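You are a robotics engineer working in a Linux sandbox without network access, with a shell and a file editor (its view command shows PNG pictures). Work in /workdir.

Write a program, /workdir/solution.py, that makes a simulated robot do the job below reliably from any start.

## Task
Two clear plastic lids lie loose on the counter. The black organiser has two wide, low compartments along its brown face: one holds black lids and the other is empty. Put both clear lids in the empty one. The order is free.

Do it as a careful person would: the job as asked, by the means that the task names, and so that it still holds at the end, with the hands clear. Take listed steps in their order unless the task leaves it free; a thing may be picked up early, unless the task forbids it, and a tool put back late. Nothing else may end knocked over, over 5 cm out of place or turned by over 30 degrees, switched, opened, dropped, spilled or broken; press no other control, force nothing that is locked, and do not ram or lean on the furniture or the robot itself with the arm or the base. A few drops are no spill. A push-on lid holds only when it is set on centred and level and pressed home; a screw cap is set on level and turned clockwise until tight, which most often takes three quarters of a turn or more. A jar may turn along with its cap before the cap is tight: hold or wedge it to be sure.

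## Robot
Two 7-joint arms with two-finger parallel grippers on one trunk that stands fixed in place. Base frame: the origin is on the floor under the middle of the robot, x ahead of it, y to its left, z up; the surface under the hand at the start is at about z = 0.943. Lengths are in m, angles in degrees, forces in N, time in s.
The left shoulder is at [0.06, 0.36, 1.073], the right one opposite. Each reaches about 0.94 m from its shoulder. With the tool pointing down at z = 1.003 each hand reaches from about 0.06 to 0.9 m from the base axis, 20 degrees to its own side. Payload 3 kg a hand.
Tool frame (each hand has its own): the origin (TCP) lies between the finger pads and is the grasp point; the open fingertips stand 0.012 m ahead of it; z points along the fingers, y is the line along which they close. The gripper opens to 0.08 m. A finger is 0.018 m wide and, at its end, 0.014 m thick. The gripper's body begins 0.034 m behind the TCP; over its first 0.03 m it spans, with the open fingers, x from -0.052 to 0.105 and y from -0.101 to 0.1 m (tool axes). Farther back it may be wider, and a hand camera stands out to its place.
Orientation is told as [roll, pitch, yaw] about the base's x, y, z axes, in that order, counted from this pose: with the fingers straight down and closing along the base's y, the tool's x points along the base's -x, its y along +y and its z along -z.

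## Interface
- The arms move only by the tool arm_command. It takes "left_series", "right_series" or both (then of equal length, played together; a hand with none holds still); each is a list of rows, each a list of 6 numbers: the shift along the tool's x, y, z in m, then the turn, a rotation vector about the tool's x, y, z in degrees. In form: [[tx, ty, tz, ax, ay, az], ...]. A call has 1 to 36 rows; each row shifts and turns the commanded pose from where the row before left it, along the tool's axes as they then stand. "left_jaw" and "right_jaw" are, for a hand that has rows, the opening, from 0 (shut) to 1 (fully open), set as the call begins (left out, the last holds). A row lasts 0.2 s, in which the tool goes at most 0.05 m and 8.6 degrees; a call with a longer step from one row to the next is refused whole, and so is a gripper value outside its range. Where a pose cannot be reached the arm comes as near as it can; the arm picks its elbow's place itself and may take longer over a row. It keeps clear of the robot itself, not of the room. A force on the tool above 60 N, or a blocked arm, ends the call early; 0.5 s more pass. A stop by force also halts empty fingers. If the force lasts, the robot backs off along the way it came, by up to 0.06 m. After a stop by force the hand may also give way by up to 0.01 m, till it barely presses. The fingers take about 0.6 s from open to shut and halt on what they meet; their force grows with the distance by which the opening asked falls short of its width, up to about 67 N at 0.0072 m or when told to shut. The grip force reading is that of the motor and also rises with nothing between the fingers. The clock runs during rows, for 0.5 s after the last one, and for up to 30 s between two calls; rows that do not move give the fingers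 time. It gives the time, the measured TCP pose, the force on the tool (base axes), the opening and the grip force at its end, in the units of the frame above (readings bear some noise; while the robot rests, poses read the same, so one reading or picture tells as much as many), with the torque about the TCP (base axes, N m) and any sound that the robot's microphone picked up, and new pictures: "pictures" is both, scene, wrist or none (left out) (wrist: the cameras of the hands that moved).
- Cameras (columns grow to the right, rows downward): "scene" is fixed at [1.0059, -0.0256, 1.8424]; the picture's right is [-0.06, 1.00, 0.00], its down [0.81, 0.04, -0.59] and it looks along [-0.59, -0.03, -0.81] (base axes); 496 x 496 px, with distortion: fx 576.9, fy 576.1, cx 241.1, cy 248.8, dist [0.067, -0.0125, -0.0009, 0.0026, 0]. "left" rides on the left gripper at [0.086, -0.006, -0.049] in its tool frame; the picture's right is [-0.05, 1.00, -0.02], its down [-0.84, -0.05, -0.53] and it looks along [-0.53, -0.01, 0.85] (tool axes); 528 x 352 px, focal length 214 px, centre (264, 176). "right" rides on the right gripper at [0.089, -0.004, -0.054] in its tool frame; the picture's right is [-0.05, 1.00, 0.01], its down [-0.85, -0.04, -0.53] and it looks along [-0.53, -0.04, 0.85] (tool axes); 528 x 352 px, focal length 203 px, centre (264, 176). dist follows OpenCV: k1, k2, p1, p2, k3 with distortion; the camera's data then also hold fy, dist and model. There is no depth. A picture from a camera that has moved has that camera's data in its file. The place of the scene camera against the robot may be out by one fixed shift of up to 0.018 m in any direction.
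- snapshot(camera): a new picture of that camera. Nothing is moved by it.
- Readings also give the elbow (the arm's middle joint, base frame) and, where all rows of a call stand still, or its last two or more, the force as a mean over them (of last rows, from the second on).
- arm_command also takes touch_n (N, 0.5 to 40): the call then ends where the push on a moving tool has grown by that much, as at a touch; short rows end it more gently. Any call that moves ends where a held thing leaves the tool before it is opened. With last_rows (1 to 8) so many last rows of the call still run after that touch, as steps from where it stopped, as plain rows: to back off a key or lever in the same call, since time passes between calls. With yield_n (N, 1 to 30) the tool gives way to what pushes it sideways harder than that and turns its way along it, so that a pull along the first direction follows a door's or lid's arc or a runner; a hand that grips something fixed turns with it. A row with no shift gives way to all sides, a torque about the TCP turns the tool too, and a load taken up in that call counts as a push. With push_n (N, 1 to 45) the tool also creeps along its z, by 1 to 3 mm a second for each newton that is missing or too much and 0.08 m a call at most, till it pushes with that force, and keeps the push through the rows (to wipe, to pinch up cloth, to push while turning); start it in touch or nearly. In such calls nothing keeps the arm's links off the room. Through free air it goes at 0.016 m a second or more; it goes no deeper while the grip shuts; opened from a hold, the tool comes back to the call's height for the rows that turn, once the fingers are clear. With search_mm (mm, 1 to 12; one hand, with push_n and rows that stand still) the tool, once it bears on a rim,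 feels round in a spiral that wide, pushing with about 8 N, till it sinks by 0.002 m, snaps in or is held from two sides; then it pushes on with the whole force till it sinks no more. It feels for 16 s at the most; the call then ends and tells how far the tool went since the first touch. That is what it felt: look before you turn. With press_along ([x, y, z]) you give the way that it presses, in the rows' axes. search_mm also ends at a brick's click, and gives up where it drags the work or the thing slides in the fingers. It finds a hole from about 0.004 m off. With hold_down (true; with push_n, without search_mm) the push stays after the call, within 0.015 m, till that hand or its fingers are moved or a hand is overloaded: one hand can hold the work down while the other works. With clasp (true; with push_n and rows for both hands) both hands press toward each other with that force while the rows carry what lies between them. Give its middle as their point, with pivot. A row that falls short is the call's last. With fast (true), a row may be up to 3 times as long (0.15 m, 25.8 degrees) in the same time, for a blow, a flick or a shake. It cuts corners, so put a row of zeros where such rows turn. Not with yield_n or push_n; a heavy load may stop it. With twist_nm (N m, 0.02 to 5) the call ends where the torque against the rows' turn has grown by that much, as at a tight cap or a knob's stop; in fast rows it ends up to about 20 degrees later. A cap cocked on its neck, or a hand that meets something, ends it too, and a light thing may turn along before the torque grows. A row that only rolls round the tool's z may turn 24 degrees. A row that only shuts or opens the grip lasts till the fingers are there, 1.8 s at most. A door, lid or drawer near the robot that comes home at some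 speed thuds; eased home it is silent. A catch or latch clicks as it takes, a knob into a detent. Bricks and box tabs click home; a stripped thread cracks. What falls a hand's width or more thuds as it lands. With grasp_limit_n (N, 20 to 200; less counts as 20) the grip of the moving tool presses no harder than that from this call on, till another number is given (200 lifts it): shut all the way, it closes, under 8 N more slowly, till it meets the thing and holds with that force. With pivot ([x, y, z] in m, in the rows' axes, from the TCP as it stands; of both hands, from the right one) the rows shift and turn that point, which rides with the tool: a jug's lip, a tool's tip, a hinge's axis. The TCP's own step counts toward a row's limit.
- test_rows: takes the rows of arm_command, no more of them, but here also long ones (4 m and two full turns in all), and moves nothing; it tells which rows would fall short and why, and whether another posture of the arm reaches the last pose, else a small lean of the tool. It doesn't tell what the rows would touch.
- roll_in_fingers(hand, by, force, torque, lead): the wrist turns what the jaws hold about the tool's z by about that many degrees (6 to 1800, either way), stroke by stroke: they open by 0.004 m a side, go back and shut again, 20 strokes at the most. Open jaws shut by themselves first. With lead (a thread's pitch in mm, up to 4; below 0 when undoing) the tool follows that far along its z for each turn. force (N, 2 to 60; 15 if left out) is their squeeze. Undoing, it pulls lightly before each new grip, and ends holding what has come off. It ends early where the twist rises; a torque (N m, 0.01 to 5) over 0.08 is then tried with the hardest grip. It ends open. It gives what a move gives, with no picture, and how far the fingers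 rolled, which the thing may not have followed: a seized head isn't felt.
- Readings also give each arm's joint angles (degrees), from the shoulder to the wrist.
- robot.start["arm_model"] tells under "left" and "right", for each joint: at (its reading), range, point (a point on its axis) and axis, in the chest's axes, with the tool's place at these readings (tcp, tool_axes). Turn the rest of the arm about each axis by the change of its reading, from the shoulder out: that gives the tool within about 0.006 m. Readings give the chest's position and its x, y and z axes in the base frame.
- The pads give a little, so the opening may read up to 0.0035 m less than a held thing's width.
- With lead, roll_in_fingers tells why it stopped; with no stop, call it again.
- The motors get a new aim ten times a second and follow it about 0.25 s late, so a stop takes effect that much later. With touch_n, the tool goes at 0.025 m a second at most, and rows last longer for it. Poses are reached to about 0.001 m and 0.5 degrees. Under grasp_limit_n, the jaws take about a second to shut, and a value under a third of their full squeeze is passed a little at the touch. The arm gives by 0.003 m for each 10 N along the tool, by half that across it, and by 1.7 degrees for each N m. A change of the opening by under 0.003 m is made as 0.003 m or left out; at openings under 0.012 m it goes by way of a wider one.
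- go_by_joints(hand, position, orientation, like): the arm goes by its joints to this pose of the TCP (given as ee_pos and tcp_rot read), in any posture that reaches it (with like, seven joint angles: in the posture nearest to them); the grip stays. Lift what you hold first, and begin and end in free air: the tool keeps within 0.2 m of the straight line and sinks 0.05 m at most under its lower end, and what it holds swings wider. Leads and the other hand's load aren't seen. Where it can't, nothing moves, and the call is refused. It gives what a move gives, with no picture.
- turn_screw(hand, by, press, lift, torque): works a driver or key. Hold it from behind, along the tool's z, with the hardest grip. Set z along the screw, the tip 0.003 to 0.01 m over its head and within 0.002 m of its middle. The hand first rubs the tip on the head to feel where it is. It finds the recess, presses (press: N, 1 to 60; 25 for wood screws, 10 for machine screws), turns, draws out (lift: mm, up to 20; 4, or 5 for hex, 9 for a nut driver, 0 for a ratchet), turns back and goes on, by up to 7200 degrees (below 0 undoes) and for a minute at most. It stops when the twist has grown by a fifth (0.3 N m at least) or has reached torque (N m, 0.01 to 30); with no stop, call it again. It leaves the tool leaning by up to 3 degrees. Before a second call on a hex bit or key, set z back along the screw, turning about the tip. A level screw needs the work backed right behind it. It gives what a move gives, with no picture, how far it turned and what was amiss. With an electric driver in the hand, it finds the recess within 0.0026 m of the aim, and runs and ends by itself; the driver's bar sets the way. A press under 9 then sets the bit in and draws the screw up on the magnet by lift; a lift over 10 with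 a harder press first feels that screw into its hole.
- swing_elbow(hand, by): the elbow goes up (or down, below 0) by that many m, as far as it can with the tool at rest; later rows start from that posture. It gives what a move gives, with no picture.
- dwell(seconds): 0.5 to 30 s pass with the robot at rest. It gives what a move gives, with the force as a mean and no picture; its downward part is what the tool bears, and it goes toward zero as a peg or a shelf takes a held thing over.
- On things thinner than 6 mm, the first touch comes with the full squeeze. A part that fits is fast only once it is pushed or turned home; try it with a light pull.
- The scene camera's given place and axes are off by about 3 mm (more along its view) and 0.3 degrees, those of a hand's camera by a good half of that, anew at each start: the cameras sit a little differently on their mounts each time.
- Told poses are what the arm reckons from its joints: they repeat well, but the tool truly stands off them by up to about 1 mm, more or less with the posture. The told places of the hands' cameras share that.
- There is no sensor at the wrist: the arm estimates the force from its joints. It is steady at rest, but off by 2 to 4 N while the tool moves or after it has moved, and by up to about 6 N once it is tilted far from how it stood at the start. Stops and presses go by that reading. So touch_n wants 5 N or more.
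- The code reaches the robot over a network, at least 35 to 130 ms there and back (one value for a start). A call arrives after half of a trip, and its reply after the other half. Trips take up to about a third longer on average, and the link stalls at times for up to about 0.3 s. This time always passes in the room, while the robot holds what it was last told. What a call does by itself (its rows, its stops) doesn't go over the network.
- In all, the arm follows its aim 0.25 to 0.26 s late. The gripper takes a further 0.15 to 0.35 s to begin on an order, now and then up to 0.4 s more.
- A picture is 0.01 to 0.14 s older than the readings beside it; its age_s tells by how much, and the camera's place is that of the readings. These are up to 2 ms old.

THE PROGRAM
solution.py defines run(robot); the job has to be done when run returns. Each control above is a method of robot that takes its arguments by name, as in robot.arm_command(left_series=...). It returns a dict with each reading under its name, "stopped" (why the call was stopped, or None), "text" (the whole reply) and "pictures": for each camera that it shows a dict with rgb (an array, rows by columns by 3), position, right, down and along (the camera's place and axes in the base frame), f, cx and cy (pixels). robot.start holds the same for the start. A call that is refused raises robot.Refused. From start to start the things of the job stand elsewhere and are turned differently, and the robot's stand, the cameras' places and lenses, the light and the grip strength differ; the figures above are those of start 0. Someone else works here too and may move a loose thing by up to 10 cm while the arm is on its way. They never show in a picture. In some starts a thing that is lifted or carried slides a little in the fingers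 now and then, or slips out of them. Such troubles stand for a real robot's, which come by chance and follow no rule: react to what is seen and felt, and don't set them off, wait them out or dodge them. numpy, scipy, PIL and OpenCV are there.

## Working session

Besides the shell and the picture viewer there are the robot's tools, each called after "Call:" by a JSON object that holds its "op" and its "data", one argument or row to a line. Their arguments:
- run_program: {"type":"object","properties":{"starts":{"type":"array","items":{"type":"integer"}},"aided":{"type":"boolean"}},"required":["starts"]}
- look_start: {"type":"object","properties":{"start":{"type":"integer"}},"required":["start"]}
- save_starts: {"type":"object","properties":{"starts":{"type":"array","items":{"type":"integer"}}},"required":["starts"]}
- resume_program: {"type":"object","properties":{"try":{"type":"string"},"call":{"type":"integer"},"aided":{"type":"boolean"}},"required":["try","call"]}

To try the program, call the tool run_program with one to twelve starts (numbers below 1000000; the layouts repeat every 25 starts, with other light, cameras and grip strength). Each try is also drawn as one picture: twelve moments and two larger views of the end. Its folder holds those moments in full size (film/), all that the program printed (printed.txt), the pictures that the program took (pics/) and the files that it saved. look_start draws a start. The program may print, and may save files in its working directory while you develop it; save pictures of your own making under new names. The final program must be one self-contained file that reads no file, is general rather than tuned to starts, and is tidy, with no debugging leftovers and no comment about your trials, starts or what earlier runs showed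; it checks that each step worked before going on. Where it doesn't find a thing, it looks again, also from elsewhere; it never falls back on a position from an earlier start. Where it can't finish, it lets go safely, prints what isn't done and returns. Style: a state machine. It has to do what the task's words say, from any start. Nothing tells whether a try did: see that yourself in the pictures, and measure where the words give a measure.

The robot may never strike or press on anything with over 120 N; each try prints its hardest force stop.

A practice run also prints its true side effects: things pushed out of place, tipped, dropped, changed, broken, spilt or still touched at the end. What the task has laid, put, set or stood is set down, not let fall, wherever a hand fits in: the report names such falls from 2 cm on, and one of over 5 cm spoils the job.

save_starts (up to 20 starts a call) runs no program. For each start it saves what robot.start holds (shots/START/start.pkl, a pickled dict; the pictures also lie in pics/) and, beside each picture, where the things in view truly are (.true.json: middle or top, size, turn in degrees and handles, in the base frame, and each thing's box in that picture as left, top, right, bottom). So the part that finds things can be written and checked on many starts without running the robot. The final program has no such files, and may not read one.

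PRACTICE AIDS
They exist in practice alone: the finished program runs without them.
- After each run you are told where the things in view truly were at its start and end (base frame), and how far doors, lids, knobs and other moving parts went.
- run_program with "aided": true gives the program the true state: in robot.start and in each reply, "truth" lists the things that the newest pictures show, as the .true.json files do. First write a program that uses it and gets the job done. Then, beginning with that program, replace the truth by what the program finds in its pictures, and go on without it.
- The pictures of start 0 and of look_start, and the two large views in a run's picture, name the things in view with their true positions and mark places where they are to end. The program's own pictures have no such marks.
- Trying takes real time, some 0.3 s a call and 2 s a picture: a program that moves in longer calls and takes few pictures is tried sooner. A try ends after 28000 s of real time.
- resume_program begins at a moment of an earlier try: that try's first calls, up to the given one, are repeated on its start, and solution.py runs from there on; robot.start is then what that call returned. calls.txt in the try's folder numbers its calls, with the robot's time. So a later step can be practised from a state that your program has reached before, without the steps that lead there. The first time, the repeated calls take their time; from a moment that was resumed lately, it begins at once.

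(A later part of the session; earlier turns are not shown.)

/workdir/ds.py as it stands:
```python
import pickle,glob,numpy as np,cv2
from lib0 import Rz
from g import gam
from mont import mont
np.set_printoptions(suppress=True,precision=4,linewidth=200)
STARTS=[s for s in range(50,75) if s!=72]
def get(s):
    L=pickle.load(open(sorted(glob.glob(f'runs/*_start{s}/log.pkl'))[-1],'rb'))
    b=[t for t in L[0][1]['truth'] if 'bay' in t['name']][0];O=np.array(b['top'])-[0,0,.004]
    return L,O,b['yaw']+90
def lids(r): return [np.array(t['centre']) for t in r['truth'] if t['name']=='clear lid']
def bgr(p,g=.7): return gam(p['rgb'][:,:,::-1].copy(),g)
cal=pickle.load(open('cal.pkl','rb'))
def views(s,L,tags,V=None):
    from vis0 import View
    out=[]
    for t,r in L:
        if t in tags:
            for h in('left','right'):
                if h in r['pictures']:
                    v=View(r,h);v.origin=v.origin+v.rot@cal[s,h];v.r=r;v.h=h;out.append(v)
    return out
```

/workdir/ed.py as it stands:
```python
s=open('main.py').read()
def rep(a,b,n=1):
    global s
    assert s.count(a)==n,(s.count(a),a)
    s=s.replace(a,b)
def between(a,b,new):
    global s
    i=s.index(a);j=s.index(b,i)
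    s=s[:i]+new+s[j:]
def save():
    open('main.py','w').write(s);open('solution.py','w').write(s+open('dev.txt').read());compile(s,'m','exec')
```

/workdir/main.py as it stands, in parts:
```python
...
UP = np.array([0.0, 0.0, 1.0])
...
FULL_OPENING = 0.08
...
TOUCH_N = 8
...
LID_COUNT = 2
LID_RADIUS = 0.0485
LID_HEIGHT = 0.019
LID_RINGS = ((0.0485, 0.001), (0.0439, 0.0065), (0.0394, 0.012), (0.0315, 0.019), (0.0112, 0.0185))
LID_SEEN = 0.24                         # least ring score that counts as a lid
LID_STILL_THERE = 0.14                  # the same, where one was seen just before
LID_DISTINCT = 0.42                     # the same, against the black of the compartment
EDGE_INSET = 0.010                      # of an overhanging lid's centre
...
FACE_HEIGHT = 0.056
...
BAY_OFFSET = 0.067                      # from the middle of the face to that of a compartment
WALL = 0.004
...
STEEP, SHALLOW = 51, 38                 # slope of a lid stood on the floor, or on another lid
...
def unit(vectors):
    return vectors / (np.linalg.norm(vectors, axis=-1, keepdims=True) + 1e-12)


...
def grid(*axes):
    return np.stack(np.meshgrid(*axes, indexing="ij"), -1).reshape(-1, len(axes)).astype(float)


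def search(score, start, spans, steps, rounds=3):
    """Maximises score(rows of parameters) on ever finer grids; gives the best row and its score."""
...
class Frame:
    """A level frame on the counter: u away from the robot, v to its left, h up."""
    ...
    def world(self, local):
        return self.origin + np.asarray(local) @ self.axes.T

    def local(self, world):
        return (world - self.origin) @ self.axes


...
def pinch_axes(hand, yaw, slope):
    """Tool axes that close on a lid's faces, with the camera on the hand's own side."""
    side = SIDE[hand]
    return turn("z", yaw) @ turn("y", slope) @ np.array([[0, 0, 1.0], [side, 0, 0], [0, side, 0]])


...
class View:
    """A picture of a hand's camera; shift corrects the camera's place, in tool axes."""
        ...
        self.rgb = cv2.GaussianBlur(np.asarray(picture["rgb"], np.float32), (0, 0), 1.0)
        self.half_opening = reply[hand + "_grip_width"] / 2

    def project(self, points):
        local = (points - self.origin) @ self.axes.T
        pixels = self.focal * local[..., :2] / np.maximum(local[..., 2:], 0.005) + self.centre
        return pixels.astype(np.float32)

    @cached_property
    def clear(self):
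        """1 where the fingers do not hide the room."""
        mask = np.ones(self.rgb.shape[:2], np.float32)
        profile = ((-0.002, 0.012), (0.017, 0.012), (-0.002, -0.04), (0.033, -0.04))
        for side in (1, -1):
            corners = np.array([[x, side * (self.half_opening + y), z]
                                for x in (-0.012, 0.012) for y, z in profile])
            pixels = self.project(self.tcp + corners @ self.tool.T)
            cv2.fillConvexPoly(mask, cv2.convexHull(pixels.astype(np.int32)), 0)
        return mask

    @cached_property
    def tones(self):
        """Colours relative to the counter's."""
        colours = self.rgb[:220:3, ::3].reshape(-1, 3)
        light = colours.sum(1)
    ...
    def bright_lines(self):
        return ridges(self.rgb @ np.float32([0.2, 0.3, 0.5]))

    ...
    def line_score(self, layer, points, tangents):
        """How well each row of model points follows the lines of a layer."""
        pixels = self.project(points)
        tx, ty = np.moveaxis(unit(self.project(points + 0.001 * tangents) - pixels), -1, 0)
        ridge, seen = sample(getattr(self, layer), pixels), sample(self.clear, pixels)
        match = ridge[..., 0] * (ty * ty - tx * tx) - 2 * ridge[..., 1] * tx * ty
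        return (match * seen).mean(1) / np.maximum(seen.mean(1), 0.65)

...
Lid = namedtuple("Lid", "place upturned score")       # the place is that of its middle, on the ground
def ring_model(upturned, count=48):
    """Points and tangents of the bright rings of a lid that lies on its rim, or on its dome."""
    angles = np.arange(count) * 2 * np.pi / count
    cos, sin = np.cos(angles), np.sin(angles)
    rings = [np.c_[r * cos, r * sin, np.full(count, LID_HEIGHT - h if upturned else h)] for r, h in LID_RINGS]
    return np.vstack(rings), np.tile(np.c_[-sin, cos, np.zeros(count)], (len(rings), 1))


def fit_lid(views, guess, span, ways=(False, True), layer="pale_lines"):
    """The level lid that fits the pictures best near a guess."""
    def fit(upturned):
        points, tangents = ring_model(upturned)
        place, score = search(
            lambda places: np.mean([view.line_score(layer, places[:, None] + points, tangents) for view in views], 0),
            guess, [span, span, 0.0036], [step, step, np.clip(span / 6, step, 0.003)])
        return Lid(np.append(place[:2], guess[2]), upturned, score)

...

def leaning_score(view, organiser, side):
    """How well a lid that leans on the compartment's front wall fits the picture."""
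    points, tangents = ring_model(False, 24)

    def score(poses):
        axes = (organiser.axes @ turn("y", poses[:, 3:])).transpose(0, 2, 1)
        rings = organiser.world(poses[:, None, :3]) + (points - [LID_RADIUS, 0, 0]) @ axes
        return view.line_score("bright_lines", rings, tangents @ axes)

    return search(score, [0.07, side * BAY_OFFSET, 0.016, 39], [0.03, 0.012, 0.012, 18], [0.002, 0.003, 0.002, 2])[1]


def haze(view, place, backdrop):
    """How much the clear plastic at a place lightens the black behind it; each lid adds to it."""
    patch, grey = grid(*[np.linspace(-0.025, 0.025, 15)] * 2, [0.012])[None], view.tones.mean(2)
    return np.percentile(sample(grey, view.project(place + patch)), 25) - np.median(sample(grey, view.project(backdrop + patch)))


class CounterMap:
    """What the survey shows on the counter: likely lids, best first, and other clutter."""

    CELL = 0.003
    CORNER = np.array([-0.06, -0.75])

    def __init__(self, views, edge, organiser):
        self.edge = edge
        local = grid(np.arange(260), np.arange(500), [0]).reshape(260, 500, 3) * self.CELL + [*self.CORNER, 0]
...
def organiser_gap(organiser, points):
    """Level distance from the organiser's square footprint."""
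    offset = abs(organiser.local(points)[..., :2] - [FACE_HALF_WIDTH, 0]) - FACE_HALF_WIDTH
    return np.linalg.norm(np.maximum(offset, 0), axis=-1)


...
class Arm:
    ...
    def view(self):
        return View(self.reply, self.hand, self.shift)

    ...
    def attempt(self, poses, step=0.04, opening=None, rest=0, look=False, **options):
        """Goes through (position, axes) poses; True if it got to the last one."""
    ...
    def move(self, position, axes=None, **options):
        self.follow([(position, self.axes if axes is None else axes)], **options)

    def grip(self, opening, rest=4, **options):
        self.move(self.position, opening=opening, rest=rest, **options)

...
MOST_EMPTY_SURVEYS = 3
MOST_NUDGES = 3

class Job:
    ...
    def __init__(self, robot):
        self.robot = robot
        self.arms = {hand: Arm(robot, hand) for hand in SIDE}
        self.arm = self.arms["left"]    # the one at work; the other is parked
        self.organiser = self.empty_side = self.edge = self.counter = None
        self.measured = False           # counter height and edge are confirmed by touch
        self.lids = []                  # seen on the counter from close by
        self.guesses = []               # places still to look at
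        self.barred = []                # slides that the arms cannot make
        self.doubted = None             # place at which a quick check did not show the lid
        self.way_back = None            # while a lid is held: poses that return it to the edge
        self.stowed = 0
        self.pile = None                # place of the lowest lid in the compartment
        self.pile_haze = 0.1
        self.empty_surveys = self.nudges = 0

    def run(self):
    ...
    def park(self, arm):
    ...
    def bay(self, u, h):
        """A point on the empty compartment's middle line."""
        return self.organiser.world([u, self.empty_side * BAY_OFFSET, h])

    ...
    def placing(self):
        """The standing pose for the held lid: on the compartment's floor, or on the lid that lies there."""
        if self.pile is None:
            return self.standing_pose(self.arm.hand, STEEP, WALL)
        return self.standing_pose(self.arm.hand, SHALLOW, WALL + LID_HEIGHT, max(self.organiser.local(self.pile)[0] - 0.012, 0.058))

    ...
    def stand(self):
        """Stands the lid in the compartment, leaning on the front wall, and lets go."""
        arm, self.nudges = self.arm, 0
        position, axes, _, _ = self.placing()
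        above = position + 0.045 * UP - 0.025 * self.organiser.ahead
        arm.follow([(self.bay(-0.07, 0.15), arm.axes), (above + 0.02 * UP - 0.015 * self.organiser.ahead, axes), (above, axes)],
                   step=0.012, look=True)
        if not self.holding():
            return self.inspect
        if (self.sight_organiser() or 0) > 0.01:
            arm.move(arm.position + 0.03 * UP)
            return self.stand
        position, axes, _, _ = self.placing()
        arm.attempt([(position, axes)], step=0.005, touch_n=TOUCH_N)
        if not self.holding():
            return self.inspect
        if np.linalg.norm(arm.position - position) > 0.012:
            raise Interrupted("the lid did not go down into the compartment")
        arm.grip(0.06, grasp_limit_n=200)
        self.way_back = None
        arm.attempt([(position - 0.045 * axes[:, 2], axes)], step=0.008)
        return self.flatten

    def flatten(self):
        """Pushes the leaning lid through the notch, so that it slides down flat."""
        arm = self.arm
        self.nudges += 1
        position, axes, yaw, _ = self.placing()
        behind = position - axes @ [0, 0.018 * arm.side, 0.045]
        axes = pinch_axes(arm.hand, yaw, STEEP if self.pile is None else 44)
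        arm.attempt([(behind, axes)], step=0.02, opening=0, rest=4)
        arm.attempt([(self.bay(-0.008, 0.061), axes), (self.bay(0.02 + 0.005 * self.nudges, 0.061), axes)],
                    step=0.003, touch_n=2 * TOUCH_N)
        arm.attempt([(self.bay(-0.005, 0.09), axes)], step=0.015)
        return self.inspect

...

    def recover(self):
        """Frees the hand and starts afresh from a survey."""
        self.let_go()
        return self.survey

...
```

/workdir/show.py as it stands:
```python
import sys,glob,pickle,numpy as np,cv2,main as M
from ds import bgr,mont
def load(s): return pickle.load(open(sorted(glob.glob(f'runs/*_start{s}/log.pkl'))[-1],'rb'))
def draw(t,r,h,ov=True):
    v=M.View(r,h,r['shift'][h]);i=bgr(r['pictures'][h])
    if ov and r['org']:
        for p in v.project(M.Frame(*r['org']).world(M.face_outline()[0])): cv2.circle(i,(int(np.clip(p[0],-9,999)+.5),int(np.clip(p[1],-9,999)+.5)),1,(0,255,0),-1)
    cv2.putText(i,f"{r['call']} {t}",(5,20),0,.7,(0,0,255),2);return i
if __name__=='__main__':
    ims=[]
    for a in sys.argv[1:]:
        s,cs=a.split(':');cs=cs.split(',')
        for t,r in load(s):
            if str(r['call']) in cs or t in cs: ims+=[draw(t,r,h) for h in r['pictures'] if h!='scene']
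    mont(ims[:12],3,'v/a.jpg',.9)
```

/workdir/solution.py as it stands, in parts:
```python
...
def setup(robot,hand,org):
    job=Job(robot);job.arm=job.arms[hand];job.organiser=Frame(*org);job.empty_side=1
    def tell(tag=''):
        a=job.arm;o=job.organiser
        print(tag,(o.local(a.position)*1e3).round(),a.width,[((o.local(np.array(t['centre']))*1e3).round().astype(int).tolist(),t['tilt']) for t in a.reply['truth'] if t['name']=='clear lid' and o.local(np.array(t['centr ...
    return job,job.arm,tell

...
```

```bash
cd /workdir && python3 - <<'EOF'
from ed import *
between('def leaning_score(','class CounterMap:','''def upper_lid_score(view, lower):
    """How well a second lid, nested on the lower one or lying askew on it, fits the remaining lines."""
    lines = view.bright_lines.copy()
    for ring in view.project(lower.place + ring_model(lower.upturned)[0]).reshape(len(LID_RINGS), -1, 2):
        cv2.polylines(lines, [np.round(16 * ring).astype(np.int32)], True, 0, 2, shift=4)
    view.remaining_lines = lines
    points, tangents = ring_model(False, 24)

    def score(poses):
        tilts = np.cross(UP, unit(poses[:, :3] * [1, 1, 0])) * poses[:, 3:]
        axes = Rotation.from_rotvec(tilts, degrees=True).as_matrix().transpose(0, 2, 1)
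        return view.line_score("remaining_lines", lower.place + poses[:, None, :3] + points @ axes, tangents @ axes)

    return search(score, [0, 0, 0.009, 7], [0.036, 0.036, 0.003, 7], [0.0015, 0.0015, 0.003, 3.5])


''')
rep("return Lid(np.append(place[:2], guess[2]), upturned, score)","return Lid(place, upturned, score)")
open('m2.py','w').write(__import__('ed').s)
EOF
cat > t10.py <<'EOF'
from show import *
import m2 as M,time
np.set_printoptions(suppress=True,precision=3,linewidth=200)
for f in sorted(glob.glob('runs/01[3567]*/log.pkl')):
    L=pickle.load(open(f,'rb'));out=[]
    for i,(t,r) in enumerate(L):
        if r.get('pictures') and (t=='inspect'):
            h=list(r['pictures'])[0];v=M.View(r,h,r['shift'][h]);o=M.Frame(*r['org'])
            tr=[x['tilt'] for x in r['truth'] if x['name']=='clear lid' and M.organiser_gap(o,np.array(x['centre']))==0]
            l=M.fit_lid([v],o.world([.076,.067,.004]),.03,layer='bright_lines');t0=time.time();p,q=M.upper_lid_score(v,l)
            out.append(f'{h[0]} {tr} {l.score:.2f} {q:.2f} {(p*[1e3,1e3,1e3,1]).round().astype(int)}')
    print(f[14:-8],' | '.join(out))
print(time.time()-t0)
EOF
python3 t10.py
```

```text
77 r [0] 0.81 0.15 [-35 -34   8  14] | r [8, 0] 0.54 0.41 [-7 -1 10  9]
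95 
105 r [0] 0.79 0.14 [-24 -36   5  10] | l [10, 0] 0.60 0.50 [-8 -1  9 10]
106 l [0] 0.80 0.18 [-32  34  10   6]
107 r [0] 0.80 0.20 [-29 -36  10   3] | l [12, 0] 0.60 0.56 [-9 -8 11 12]
108 l [0] 0.81 0.19 [-32  24   5   1] | l [0, 0] 0.76 0.16 [-33   2   6  -1]
109 l [0] 0.83 0.18 [-29  35   4   7]
110 l [22] 0.33 0.15 [-30   2   9   8] | r [0, 9] 0.63 0.65 [5 0 9 9]
106 l [0] 0.77 0.16 [-34  32  14   5] | l [0, 0] 0.61 0.52 [ 0  0  6 -5]
109 l [0] 0.82 0.17 [-28  36   5  16] | l [0, 9] 0.63 0.57 [ 5 -3  8  8]
111 l [0] 0.76 0.16 [-35  24   4   1] | l [0, 0] 0.59 0.14 [-23  37   2   4]
112 l [0] 0.75 0.15 [-29  36   8   4] | l [0, 9] 0.58 0.56 [ 5  0 10  9]
116 r [0] 0.76 0.13 [ 23 -31  13   7] | l [10, 0] 0.61 0.56 [ 7 -3  8  9]
118 r [0] 0.78 0.14 [ -2 -33   9  -1] | r [0, 9] 0.66 0.56 [ 5 -3  8  9]
120 r [0] 0.76 0.16 [-34 -29  16  -4] | l [0, 0] 0.69 0.18 [-34  -7   2   3]
124 l [0] 0.79 0.16 [-37  29   9  11] | l [9, 0] 0.63 0.53 [ 6 -2  9  8]
113 l [0] 0.79 0.15 [-32  33  10   5] | r [0, 0] 0.67 0.17 [-32 -30   9  10]
114 r [0] 0.78 0.15 [-36 -23  13  -1] | r [0, 0] 0.68 0.18 [12 22 10  6]
115 l [0] 0.82 0.14 [-16 -36   9   2] | l [0, 13] 0.62 0.52 [-24  -6  11  14]
117 r [0] 0.84 0.16 [ 32 -26   7   0] | l [6, 0] 0.71 0.63 [ 5 -2  7  4]
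119 l [0] 0.84 0.17 [31 26 13 10] | l [0, 0] 0.54 0.45 [-1  0  7  0]
121 l [0] 0.78 0.14 [23 -3 12 13] | l [8, 0] 0.57 0.57 [5 1 9 8]
122 l [0] 0.77 0.15 [-30  25   5  10] | r [0, 7] 0.56 0.51 [ 5 -2  8  7]
123 r [0] 0.80 0.15 [-29 -24   1   6] | l [8, 0] 0.66 0.62 [ 5 -4  8  7]
125 r [0] 0.72 0.15 [-34  10   6   2] | l [8, 0] 0.59 0.57 [ 6 -2  8  7]
126 l [0] 0.87 0.19 [-32  32   4  -2] | l [0, 13] 0.66 0.39 [-17  11  10  15]
127 r [0] 0.76 0.13 [-22  30   9  10] | l [60, 0] 0.77 0.22 [-22 -36   5   8]
128 l [0] 0.76 0.14 [-32 -33  10  13] | l [0, 36] 0.70 0.23 [-35 -30  15  10]
0.3887753486633301
```

```bash
cd /workdir && sed -i 's/\[0, 0, 0.009, 7\], \[0.036, 0.036, 0.003, 7\]/[0, 0, 0.003, 7], [0.036, 0.03, 0.009, 7]/' m2.py && python3 t10.py | sed -E 's/\[[- 0-9]{7,}\]//g' | paste - - 
```

```text
77 r [0] 0.81 0.17  | r [8, 0] 0.54 0.41 	95 
105 r [0] 0.79 0.19  | l [10, 0] 0.60 0.50 	106 l [0] 0.80 0.23 
107 r [0] 0.80 0.18  | l [12, 0] 0.60 0.56 	108 l [0] 0.81 0.19  | l [0, 0] 0.76 0.39 
109 l [0] 0.83 0.20 	110 l [22] 0.33 0.20  | r [0, 9] 0.63 0.65 
106 l [0] 0.77 0.19  | l [0, 0] 0.61 0.52 	109 l [0] 0.82 0.18  | l [0, 9] 0.63 0.57 
111 l [0] 0.76 0.16  | l [0, 0] 0.59 0.24 	112 l [0] 0.75 0.17  | l [0, 9] 0.58 0.56 
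116 r [0] 0.76 0.19  | l [10, 0] 0.61 0.56 	118 r [0] 0.78 0.15  | r [0, 9] 0.66 0.56 
120 r [0] 0.76 0.16  | l [0, 0] 0.69 0.30 	124 l [0] 0.79 0.17  | l [9, 0] 0.63 0.53 
113 l [0] 0.79 0.16  | r [0, 0] 0.67 0.34 	114 r [0] 0.78 0.21  | r [0, 0] 0.68 0.30 
115 l [0] 0.82 0.16  | l [0, 13] 0.62 0.52 	117 r [0] 0.84 0.16  | l [6, 0] 0.71 0.63 
119 l [0] 0.84 0.20  | l [0, 0] 0.54 0.45 	121 l [0] 0.78 0.20  | l [8, 0] 0.57 0.57 
122 l [0] 0.77 0.17  | r [0, 7] 0.56 0.51 	123 r [0] 0.80 0.20  | l [8, 0] 0.66 0.62 
125 r [0] 0.72 0.17  | l [8, 0] 0.59 0.57 	126 l [0] 0.87 0.24  | l [0, 13] 0.66 0.39 
127 r [0] 0.76 0.16  | l [60, 0] 0.77 0.22 	128 l [0] 0.76 0.17  | l [0, 36] 0.70 0.20 
0.7177212238311768	
```

```bash
cd /workdir && python3 - <<'EOF'
from ed import *
between('def leaning_score(','def haze(','''def find_leaning(view, organiser, side):
    """The middle of a lid that leans on the compartment's front wall or divider, and its score."""
    def score(poses, layer="bright_lines", count=24):
        points, tangents = ring_model(False, count)
        tilts = Rotation.from_rotvec(np.c_[poses[:, 3:], np.zeros(len(poses))], degrees=True).as_matrix()
        axes = (organiser.axes @ tilts).transpose(0, 2, 1)
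        return view.line_score(layer, middle(poses)[:, None] + points @ axes, tangents @ axes)

    def middle(poses):
        slope = np.radians(np.maximum(np.hypot(poses[..., 3:4], poses[..., 4:]), 20))
        return organiser.world(poses[..., :3] + LID_RADIUS * np.sin(slope) * UP)

    # Each pose holds u, v, the height of the lid's foot and its tilt about u and about v.
    poses = grid(np.arange(0.012, 0.085, 0.004), side * np.arange(0.025, 0.09, 0.004), [WALL, WALL + LID_HEIGHT],
                 side * np.arange(-60, 37, 8), np.arange(-8, 65, 8))
    poses = poses[abs(np.hypot(poses[:, 3], poses[:, 4]) - 44) < 24]
    rough = np.concatenate([score(part, "broad_lines", 12) for part in np.array_split(poses, 40)])
    pose, fit = max((search(score, start, [0.002, 0.002, 0.002, 3, 3], [0.002, 0.002, 0.002, 3, 3])
                     for start in poses[np.argsort(-rough)[:40]]), key=lambda found: found[1])
    return middle(pose), fit, pose


''')
rep('''    @cached_property
    def pale_lines''','''    @cached_property
    def broad_lines(self):
        """The bright lines, widened for a coarse search."""
        grey = self.rgb.mean(2)
        crests = self.bright_lines * (grey > cv2.GaussianBlur(grey, (0, 0), 1.5))[..., None]
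        return cv2.GaussianBlur(crests, (0, 0), 1.6)

    @cached_property
    def pale_lines''')
open('m2.py','w').write(__import__('ed').s)
EOF
sed -i "s/p,q=M.upper_lid_score(v,l)/_,q,p=M.find_leaning(v,o,1)/; s/\[1e3,1e3,1e3,1\]/[1e3,1e3,1e3,1,1]/; s/            out.append/            if q>.3 or max(tr)>15: out.append/; s/    print(f\[14/    if out: print(f[14/" t10.py; python3 t10.py
```

```text
105 r [0] 0.79 0.40 [ 50  66  -1 -13  -5] | l [10, 0] 0.60 0.35 [ 49  65   0  24 -10]
107 l [12, 0] 0.60 0.31 [ 55  87   8 -19  10]
108 l [0] 0.81 0.32 [34 74  6 12 -8] | l [0, 0] 0.76 0.34 [50 66  1 16 -6]
109 l [0] 0.83 0.32 [ 44  84   7 -18   4]
110 l [22] 0.33 0.76 [48 67  4  0 21] | r [0, 9] 0.63 0.34 [ 54  64   2 -17  42]
109 l [0] 0.82 0.39 [ 42  83   6 -13   9] | l [0, 9] 0.63 0.32 [53 62  0 17  4]
111 l [0, 0] 0.59 0.31 [55 66  3 12 14]
112 l [0] 0.75 0.40 [43 68 -1 13 -4] | l [0, 9] 0.58 0.31 [58 75  4 16 44]
116 l [10, 0] 0.61 0.33 [ 50  78   4 -13   5]
118 r [0] 0.78 0.32 [42 47  6 12  9] | r [0, 9] 0.66 0.33 [51 54  6 10 16]
120 r [0] 0.76 0.33 [ 41  70  -1 -13  -8] | l [0, 0] 0.69 0.34 [40 72  8 16 -4]
124 l [0] 0.79 0.35 [ 49  80  -1 -12  12] | l [9, 0] 0.63 0.33 [53 73 -1  8 19]
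113 l [0] 0.79 0.33 [ 42  84   7 -12  11] | r [0, 0] 0.67 0.31 [53 56  0 14  6]
115 l [0, 13] 0.62 0.35 [66 64  4 29 30]
117 l [6, 0] 0.71 0.34 [ 58  82   2 -17  11]
119 l [0] 0.84 0.30 [55 81  0 -8 22]
121 l [0] 0.78 0.34 [ 46  80   0 -12   9] | l [8, 0] 0.57 0.33 [ 50  78   4 -12   4]
122 l [0] 0.77 0.32 [46 72 -1 20 16] | r [0, 7] 0.56 0.30 [ 43  68   6 -12  -9]
123 r [0] 0.80 0.33 [ 36  62   3 -12  -9] | l [8, 0] 0.66 0.34 [53 68 -1 18  4]
125 l [8, 0] 0.59 0.31 [57 77  2 -8 20]
126 l [0] 0.87 0.35 [ 50  73   7 -18   7] | l [0, 13] 0.66 0.53 [ 53  66   0 -12 -10]
127 r [0] 0.76 0.31 [48 52  5 15 10] | l [60, 0] 0.77 0.83 [ 40  22  20 -58  14]
128 l [0] 0.76 0.31 [34 70  6 16 -8] | l [0, 36] 0.70 0.80 [ 62  30  22 -32 -16]
3.4302608966827393
```

```bash
cd /workdir && cat > mkexp.py <<'EOF'
from show import *
def mk(s,call,body):
    r=[r for t,r in load(s) if r['call']==call][0];o=r['org']
    h=min(M.SIDE,key=lambda h:r[h+'_ee_pos'][2])
    open('solution.py','w').write(open('main.py').read()+open('exp_head.txt').read()+f'''
def run(robot):
    job,arm,tell=setup(robot,'{h}',({o[0].tolist()},{float(o[1])}))
    A=lambda s:pinch_axes(arm.hand,job.organiser.yaw,s)
'''+body)
RAMP='''
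    arm.move(job.bay(-.05,.095),A(50),opening=0,rest=4)
    arm.move(job.bay(-.05,.06),A(62),step=.01,look=True);tell()
    for u,h,s in ((-.035,.06,62),(-.022,.06,62),(-.014,.064,62),(-.004,.069,62),(-.028,.066,44),(-.02,.061,44),(.025,.061,44)):
        arm.move(job.bay(u,h),A(s),step=.003,look=True);tell()
'''
EOF
python3 -c "
from mkexp import *
mk(128,83,RAMP)"
```

```text
(no output)
```

Call:
{"op": "resume_program", "data": {
  "try": "runs/017_start128",
  "call": 83,
  "aided": true
}}

```text
start 128: the program ran to its end; ended at 224 s after 9 calls; force stops 0; side effects: the hand isn't clear of clear lid; picture: runs/020_start128/film.png
truly, at the start (base frame, m): clear lid middle [0.648, -0.084, 0.957], turned 88.0 degrees; organiser front left bay top [0.87, 0.189, 0.951], turned -81.0 degrees; clear lid middle [0.588, 0.107, 0.957], turned -29.0 degrees; paper cup middle [0.68, 0.568, 0.993], turned -142.0 degrees
truly, at the end (base frame, m): clear lid middle [0.855, 0.186, 0.961], turned 98.0 degrees; organiser front left bay top [0.87, 0.189, 0.951], turned -81.0 degrees; clear lid middle [0.86, 0.178, 0.969], turned -31.0 degrees; black lid middle [0.88, 0.046, 1.0], turned 20.0 degrees; black lid middle [0.88, 0.046, 1.008], turned -14.0 degrees; black lid middle [0.88, 0.047, 0.992], turned 99.0 degrees; black lid middle [0.88, 0.046, 1.016], turned 155.0 degrees; black lid middle [0.88, 0.046, 1.024], turned 9.0 degrees; black lid middle [0.88, 0.045, 1.032], turned 110.0 degrees; black lid middle [0.88, 0.045, 1.04], turned -104.0 degrees; black cup organiser middle [0.94, 0.133, 1.03], turned -81.0 degrees; paper cup middle [1.0, 0.172, 1.099], turned -133.0 degrees; paper cup middle [1.0, 0.172, 1.109], turned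 -156.0 degrees; paper cup middle [1.0, 0.172, 1.118], turned -178.0 degrees; paper cup middle [1.016, 0.068, 1.099], turned -89.0 degrees; paper cup middle [1.016, 0.068, 1.109], turned -44.0 degrees
truly, parts that move: top counter chest drawer slides from 0 (shut) to 475 (open) mm: 0 at the start, 0 to 0 on the way, 0 at the end
 [-50.  67.  60.] 0.0 [([54, 75, 13], 0), ([21, 67, 57], 33)]
 [-35.  67.  60.] 0.0 [([54, 75, 13], 0), ([21, 67, 57], 33)]
 [-22.  67.  60.] 0.0 [([54, 75, 13], 0), ([35, 66, 57], 33)]
 [-14.  67.  64.] 0.0 [([54, 75, 13], 0), ([42, 66, 57], 34)]
 [-4. 67. 69.] 0.0 [([58, 74, 13], 0), ([50, 67, 58], 36)]
 [-28.  67.  66.] 0.0 [([58, 74, 13], 0), ([42, 67, 49], 21)]
 [-20.  67.  61.] 0.0 [([58, 74, 13], 0), ([44, 66, 49], 22)]
 [25. 67. 61.] 0.0 [([58, 74, 13], 0), ([62, 66, 21], 10)]
```

```bash
cd /workdir && python3 -c "
from mkexp import *
mk(127,84,RAMP)"
```

```text
(no output)
```

Call:
{"op": "resume_program", "data": {
  "try": "runs/017_start127",
  "call": 84,
  "aided": true
}}

```text
start 127: the program ran to its end; ended at 220 s after 9 calls; force stops 0; side effects: the hand isn't clear of clear lid; picture: runs/021_start127/film.png
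truly, at the start (base frame, m): clear lid middle [0.558, -0.168, 0.951], turned -172.0 degrees; organiser front left bay top [0.762, 0.025, 0.945], turned -95.0 degrees; clear lid middle [0.557, 0.119, 0.951], turned 57.0 degrees; black lid middle [0.738, -0.117, 1.034], turned -117.0 degrees; black lid middle [0.738, -0.116, 1.026], turned 97.0 degrees; black lid middle [0.738, -0.116, 1.018], turned -4.0 degrees; black lid middle [0.738, -0.116, 1.01], turned 142.0 degrees; black lid middle [0.738, -0.116, 1.002], turned -27.0 degrees
truly, at the end (base frame, m): clear lid middle [0.742, 0.025, 0.966], turned -169.0 degrees; organiser front left bay top [0.762, 0.025, 0.945], turned -95.0 degrees; clear lid middle [0.771, 0.034, 0.955], turned 39.0 degrees; black lid middle [0.738, -0.116, 0.994], turned 7.0 degrees; black lid middle [0.738, -0.116, 1.002], turned -27.0 degrees; black lid middle [0.738, -0.115, 0.986], turned 85.0 degrees; black lid middle [0.738, -0.116, 1.01], turned 142.0 degrees; black lid middle [0.738, -0.115, 0.978], turned -84.0 degrees; black lid middle [0.738, -0.116, 1.018], turned -4.0 degrees; black lid middle [0.738, -0.117, 1.026], turned 97.0 degrees; black lid middle [0.738, -0.117, 1.034], turned -117.0 degrees; black cup organiser middle [0.817, -0.045, 1.024], turned -95.0 degrees; paper cup middle [0.884, -0.022, 1.093], turned -147.0 degrees; paper cup middle [0.884, -0.022, 1.103], turned -169.0 degrees; paper cup middle [0.884, -0.022, 1.112], turned 168.0 degrees; top counter chest drawer middle [0.601, 0.09, 0.805], slid to 0.0 (shut 0.0, open 0.475)
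truly, parts that move: top counter chest drawer slides from 0 (shut) to 475 (open) mm: 0 at the start, 0 to 0 on the way, 0 at the end; second counter chest drawer slides from 0 (shut) to 475 (open) mm: 0 at the start, 0 to 0 on the way, 0 at the end
 [-50.  67.  60.] 0.0 [([27, 67, 55], 30), ([63, 77, 13], 0)]
 [-35.  67.  60.] 0.0 [([27, 67, 55], 30), ([63, 77, 13], 0)]
 [-22.  67.  60.] 0.0 [([34, 68, 54], 30), ([69, 78, 13], 0)]
 [-14.  67.  64.] 0.0 [([42, 68, 56], 33), ([74, 79, 13], 0)]
 [-4. 67. 69.] 0.0 [([51, 69, 58], 36), ([81, 80, 13], 0)]
 [-28.  67.  66.] 0.0 [([51, 70, 40], 10), ([81, 80, 13], 0)]
 [-20.  67.  61.] 0.0 [([51, 70, 40], 10), ([81, 80, 13], 0)]
 [25. 67. 61.] 0.0 [([55, 70, 24], 14), ([83, 82, 13], 0)]
```

```bash
cd /workdir && cp m2.py main.py && python3 - <<'EOF'
from ed import *
between('def find_leaning(','def haze(','''def find_leaning(view, organiser, side):
    """(u, v, slope) of a lid that leans on a wall of the compartment, or None."""
    def slope(poses):
        return np.hypot(poses[..., 3], poses[..., 4])

    def score(poses, layer="bright_lines", count=24):
        points, tangents = ring_model(False, count)
        tilts = Rotation.from_rotvec(np.c_[poses[:, 3:], np.zeros(len(poses))], degrees=True).as_matrix()
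        axes = (organiser.axes @ tilts).transpose(0, 2, 1)
        middles = organiser.world(poses[:, :3] + LID_RADIUS * np.outer(np.sin(np.radians(slope(poses))), UP))
        return view.line_score(layer, middles[:, None] + points @ axes, tangents @ axes) * (slope(poses) > 19)

    # Each pose holds u, v, the height of the lid's foot, and its tilt about u and about v.
    poses = grid(np.arange(0.012, 0.085, 0.004), side * np.arange(0.017, 0.11, 0.004), [WALL, WALL + LID_HEIGHT],
                 np.arange(-60, 61, 8), np.arange(-16, 65, 8))
    poses = poses[abs(slope(poses) - 44) < 24]
    rough = np.concatenate([score(part, "broad_lines", 12) for part in np.array_split(poses, 50)])
    steps = [0.002, 0.002, 0.002, 3, 3]
    pose, fit = max((search(score, start, steps, steps) for start in poses[np.argsort(-rough)[:40]]),
                    key=lambda found: found[1])
    return (pose[0], pose[1], slope(pose)) if fit > LID_DISTINCT else None


''')
rep("LID_DISTINCT = 0.42","LID_DISTINCT = 0.45")
between('    def flatten(self):','    def recover(self):','''    def stroke(self):
        """(u, v, h, slope) of the shut fingers on the way that lets the leaning lid slide down."""
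        middle = self.empty_side * BAY_OFFSET
        u, v, slope = self.leaning
        if abs(v - middle) > 0.02:      # on a side wall: sweep it inward over the wall's top
            outer = (v - middle) * self.empty_side > 0
            beyond, h = middle + np.sign(v - middle) * 0.087, FACE_HEIGHT + 0.017 + (0.57 if outer else 0.3) * u
            return [(u, beyond, 0.15, 70), (u, beyond, h, 70), (u, v, h, 70), (u - 0.02, v, 0.15, 70)]
        if slope > SHALLOW:             # steep: push it down along itself with the fingertips
            first = [(-0.026, 0.098, STEEP), (-0.008, 0.061, STEEP)]
        else:                           # shallow: carry its rim through the notch on the fingers' back
            first = [(-0.05, 0.095, STEEP), (-0.05, 0.06, 62), (-0.022, 0.06, 62), (0, 0.065, 62),
                     (-0.028, 0.065, STEEP), (-0.02, 0.061, STEEP)]
        return [(u, middle, h, slope) for u, h, slope in first + [(0.025, 0.061, STEEP), (-0.005, 0.09, STEEP)]]

    def flatten(self):
        """Eases the leaning lid down with the shut fingers."""
        arm, yaw = self.arm, self.placing()[2]
        self.nudges += 1
        poses = [(self.organiser.world(place), pinch_axes(arm.hand, yaw, slope)) for *place, slope in self.stroke()]
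        arm.attempt(poses[:1], step=0.02, opening=0, rest=4)
        if not arm.attempt(poses[1:], step=0.003, touch_n=2 * TOUCH_N):
            arm.attempt(poses[-1:], step=0.008)
        return self.inspect

    def inspect(self):
        """Looks whether one more lid lies in the compartment, and has it pushed again if it still leans."""
        arm = self.arm
        arm.attempt([(self.bay(-0.03, 0.17), pinch_axes(arm.hand, self.placing()[2], STEEP))], step=0.015)
        arm.attempt([(arm.position, arm.axes)], opening=FULL_OPENING, rest=4, look=True, grasp_limit_n=200)
        view = arm.view()
        self.leaning = find_leaning(view, self.organiser, self.empty_side)
        if self.leaning and self.nudges < MOST_NUDGES:
            return self.flatten
        lid = fit_lid([view], self.bay(0.076, WALL), 0.03, layer="bright_lines")
        thickness = haze(view, lid.place, self.bay(0.125, 0.07))
        if lid.score > LID_SEEN and thickness > 1.2 * self.pile_haze and not self.leaning:
            self.pile, self.pile_haze, self.stowed = lid.place, thickness, self.stowed + 1
        self.park(arm)
        return None if self.stowed == LID_COUNT else self.locate

''')
rep('''        arm.grip(0.06, grasp_limit_n=200)
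        self.way_back = None
''','''        arm.grip(0.068, grasp_limit_n=200)
        self.way_back = None
        self.leaning = 0.02, self.empty_side * BAY_OFFSET, STEEP if self.pile is None else SHALLOW
''')
rep('''        self.pile_haze = 0.1
''','''        self.pile_haze = 0.1
        self.leaning = None             # (u, v, slope) of a lid that leans in the compartment
''')
rep("max(self.organiser.local(self.pile)[0] - 0.012, 0.058))","np.clip(self.organiser.local(self.pile)[0] - 0.012, 0.058, 0.066))")
rep("MOST_NUDGES = 3","MOST_NUDGES = 4")
d=open('dev.txt').read()
d=d.replace("'leaning_score'","'find_leaning'").replace("f' {n[:4]} {x:.2f}'","f' {n[-4:]} {np.round(x,3)}' if x is not None else ''")
open('dev.txt','w').write(d)
save()
EOF
cat >> mkexp.py <<'EOF'
SWEEP='''
    job.pile=job.bay(.06,.004);job.park=lambda a:None;job.stowed=1
    st=job.inspect
    while st in(job.inspect,job.flatten):
        n=st.__name__;st=st()
        if n=='inspect': tell(job.leaning and np.round(job.leaning,3))
'''
EOF
python3 -c "
from mkexp import *
mk(128,88,SWEEP)"
```

```text
(no output)
```

Call:
{"op": "resume_program", "data": {
  "try": "runs/017_start128",
  "call": 88,
  "aided": true
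}}

```text
start 128: the program ran to its end; ended at 268 s after 12 calls; force stops 0; side effects: none; picture: runs/022_start128/film.png
truly, at the start (base frame, m): clear lid middle [0.648, -0.084, 0.957], turned 88.0 degrees; organiser front left bay top [0.87, 0.189, 0.951], turned -81.0 degrees; clear lid middle [0.588, 0.107, 0.957], turned -29.0 degrees; paper cup middle [0.68, 0.568, 0.993], turned -142.0 degrees
truly, at the end (base frame, m): clear lid middle [0.881, 0.174, 0.961], turned 86.0 degrees; organiser front left bay top [0.877, 0.188, 0.951], turned -81.0 degrees; clear lid middle [0.858, 0.171, 0.972], turned -49.0 degrees; black lid middle [0.887, 0.044, 1.04], turned -104.0 degrees; black lid middle [0.887, 0.044, 1.032], turned 110.0 degrees; black lid middle [0.887, 0.044, 1.024], turned 9.0 degrees; black lid middle [0.887, 0.044, 1.016], turned 155.0 degrees; black lid middle [0.887, 0.045, 1.008], turned -14.0 degrees; black lid middle [0.887, 0.045, 1.0], turned 20.0 degrees; black lid middle [0.887, 0.045, 0.992], turned 99.0 degrees; black lid middle [0.887, 0.045, 0.984], turned -70.0 degrees; black lid middle [0.887, 0.046, 0.976], turned -127.0 degrees; black lid middle [0.887, 0.046, 0.968], turned -3.0 degrees; paper cup middle [1.007, 0.17, 1.118], turned -178.0 degrees; paper cup middle [1.007, 0.17, 1.109], turned -156.0 degrees; paper cup middle [1.007, 0.17, 1.099], turned -133.0 degrees
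[ 0.062  0.03  35.598] [-30.  67. 170.] 0.0796 [([75, 62, 13], 0), ([59, 37, 58], 36)]
[ 0.058  0.048 30.718] [-30.  66. 170.] 0.0799 [([76, 66, 13], 0), ([57, 53, 53], 31)]
None [-30.  67. 170.] 0.0799 [([82, 59, 13], 0), ([59, 59, 24], 13)]
```

```bash
cd /workdir && python3 -c "
from mkexp import *
mk(127,89,SWEEP)"
```

```text
(no output)
```

Call:
{"op": "resume_program", "data": {
  "try": "runs/017_start127",
  "call": 89,
  "aided": true
}}

```text
start 127: the program ran to its end; ended at 240 s after 7 calls; force stops 0; side effects: none; picture: runs/023_start127/film.png
truly, at the start (base frame, m): clear lid middle [0.558, -0.168, 0.951], turned -172.0 degrees; organiser front left bay top [0.762, 0.025, 0.945], turned -95.0 degrees; clear lid middle [0.557, 0.119, 0.951], turned 57.0 degrees; black lid middle [0.738, -0.117, 1.034], turned -117.0 degrees; black lid middle [0.738, -0.116, 1.026], turned 97.0 degrees; black lid middle [0.738, -0.116, 1.018], turned -4.0 degrees; black lid middle [0.738, -0.116, 1.01], turned 142.0 degrees; black lid middle [0.738, -0.116, 1.002], turned -27.0 degrees
truly, at the end (base frame, m): clear lid middle [0.744, 0.043, 0.969], turned -114.0 degrees; organiser front left bay top [0.763, 0.025, 0.945], turned -95.0 degrees; clear lid middle [0.77, 0.008, 0.955], turned 30.0 degrees; black lid middle [0.739, -0.118, 1.034], turned -117.0 degrees; black lid middle [0.739, -0.117, 1.026], turned 97.0 degrees; black lid middle [0.739, -0.117, 1.018], turned -4.0 degrees; black lid middle [0.739, -0.117, 1.01], turned 142.0 degrees; black lid middle [0.739, -0.116, 1.002], turned -27.0 degrees; black lid middle [0.739, -0.116, 0.994], turned 7.0 degrees; black lid middle [0.739, -0.116, 0.986], turned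 85.0 degrees; black lid middle [0.739, -0.116, 0.978], turned -83.0 degrees; black lid middle [0.739, -0.116, 0.97], turned -140.0 degrees; black lid middle [0.739, -0.116, 0.962], turned -16.0 degrees; black lid middle [0.739, -0.115, 0.954], turned -117.0 degrees; paper cup middle [0.885, -0.022, 1.112], turned 168.0 degrees; paper cup middle [0.885, -0.022, 1.103], turned -169.0 degrees
truly, parts that move: top counter chest drawer slides from 0 (shut) to 475 (open) mm: 0 at the start, 0 to 0 on the way, 0 at the end
[ 0.042  0.02  59.785] [-30.  67. 170.] 0.0794 [([43, 33, 68], 60), ([84, 56, 13], 0)]
None [-30.  67. 170.] 0.0799 [([56, 88, 27], 151), ([84, 56, 13], 0)]
```

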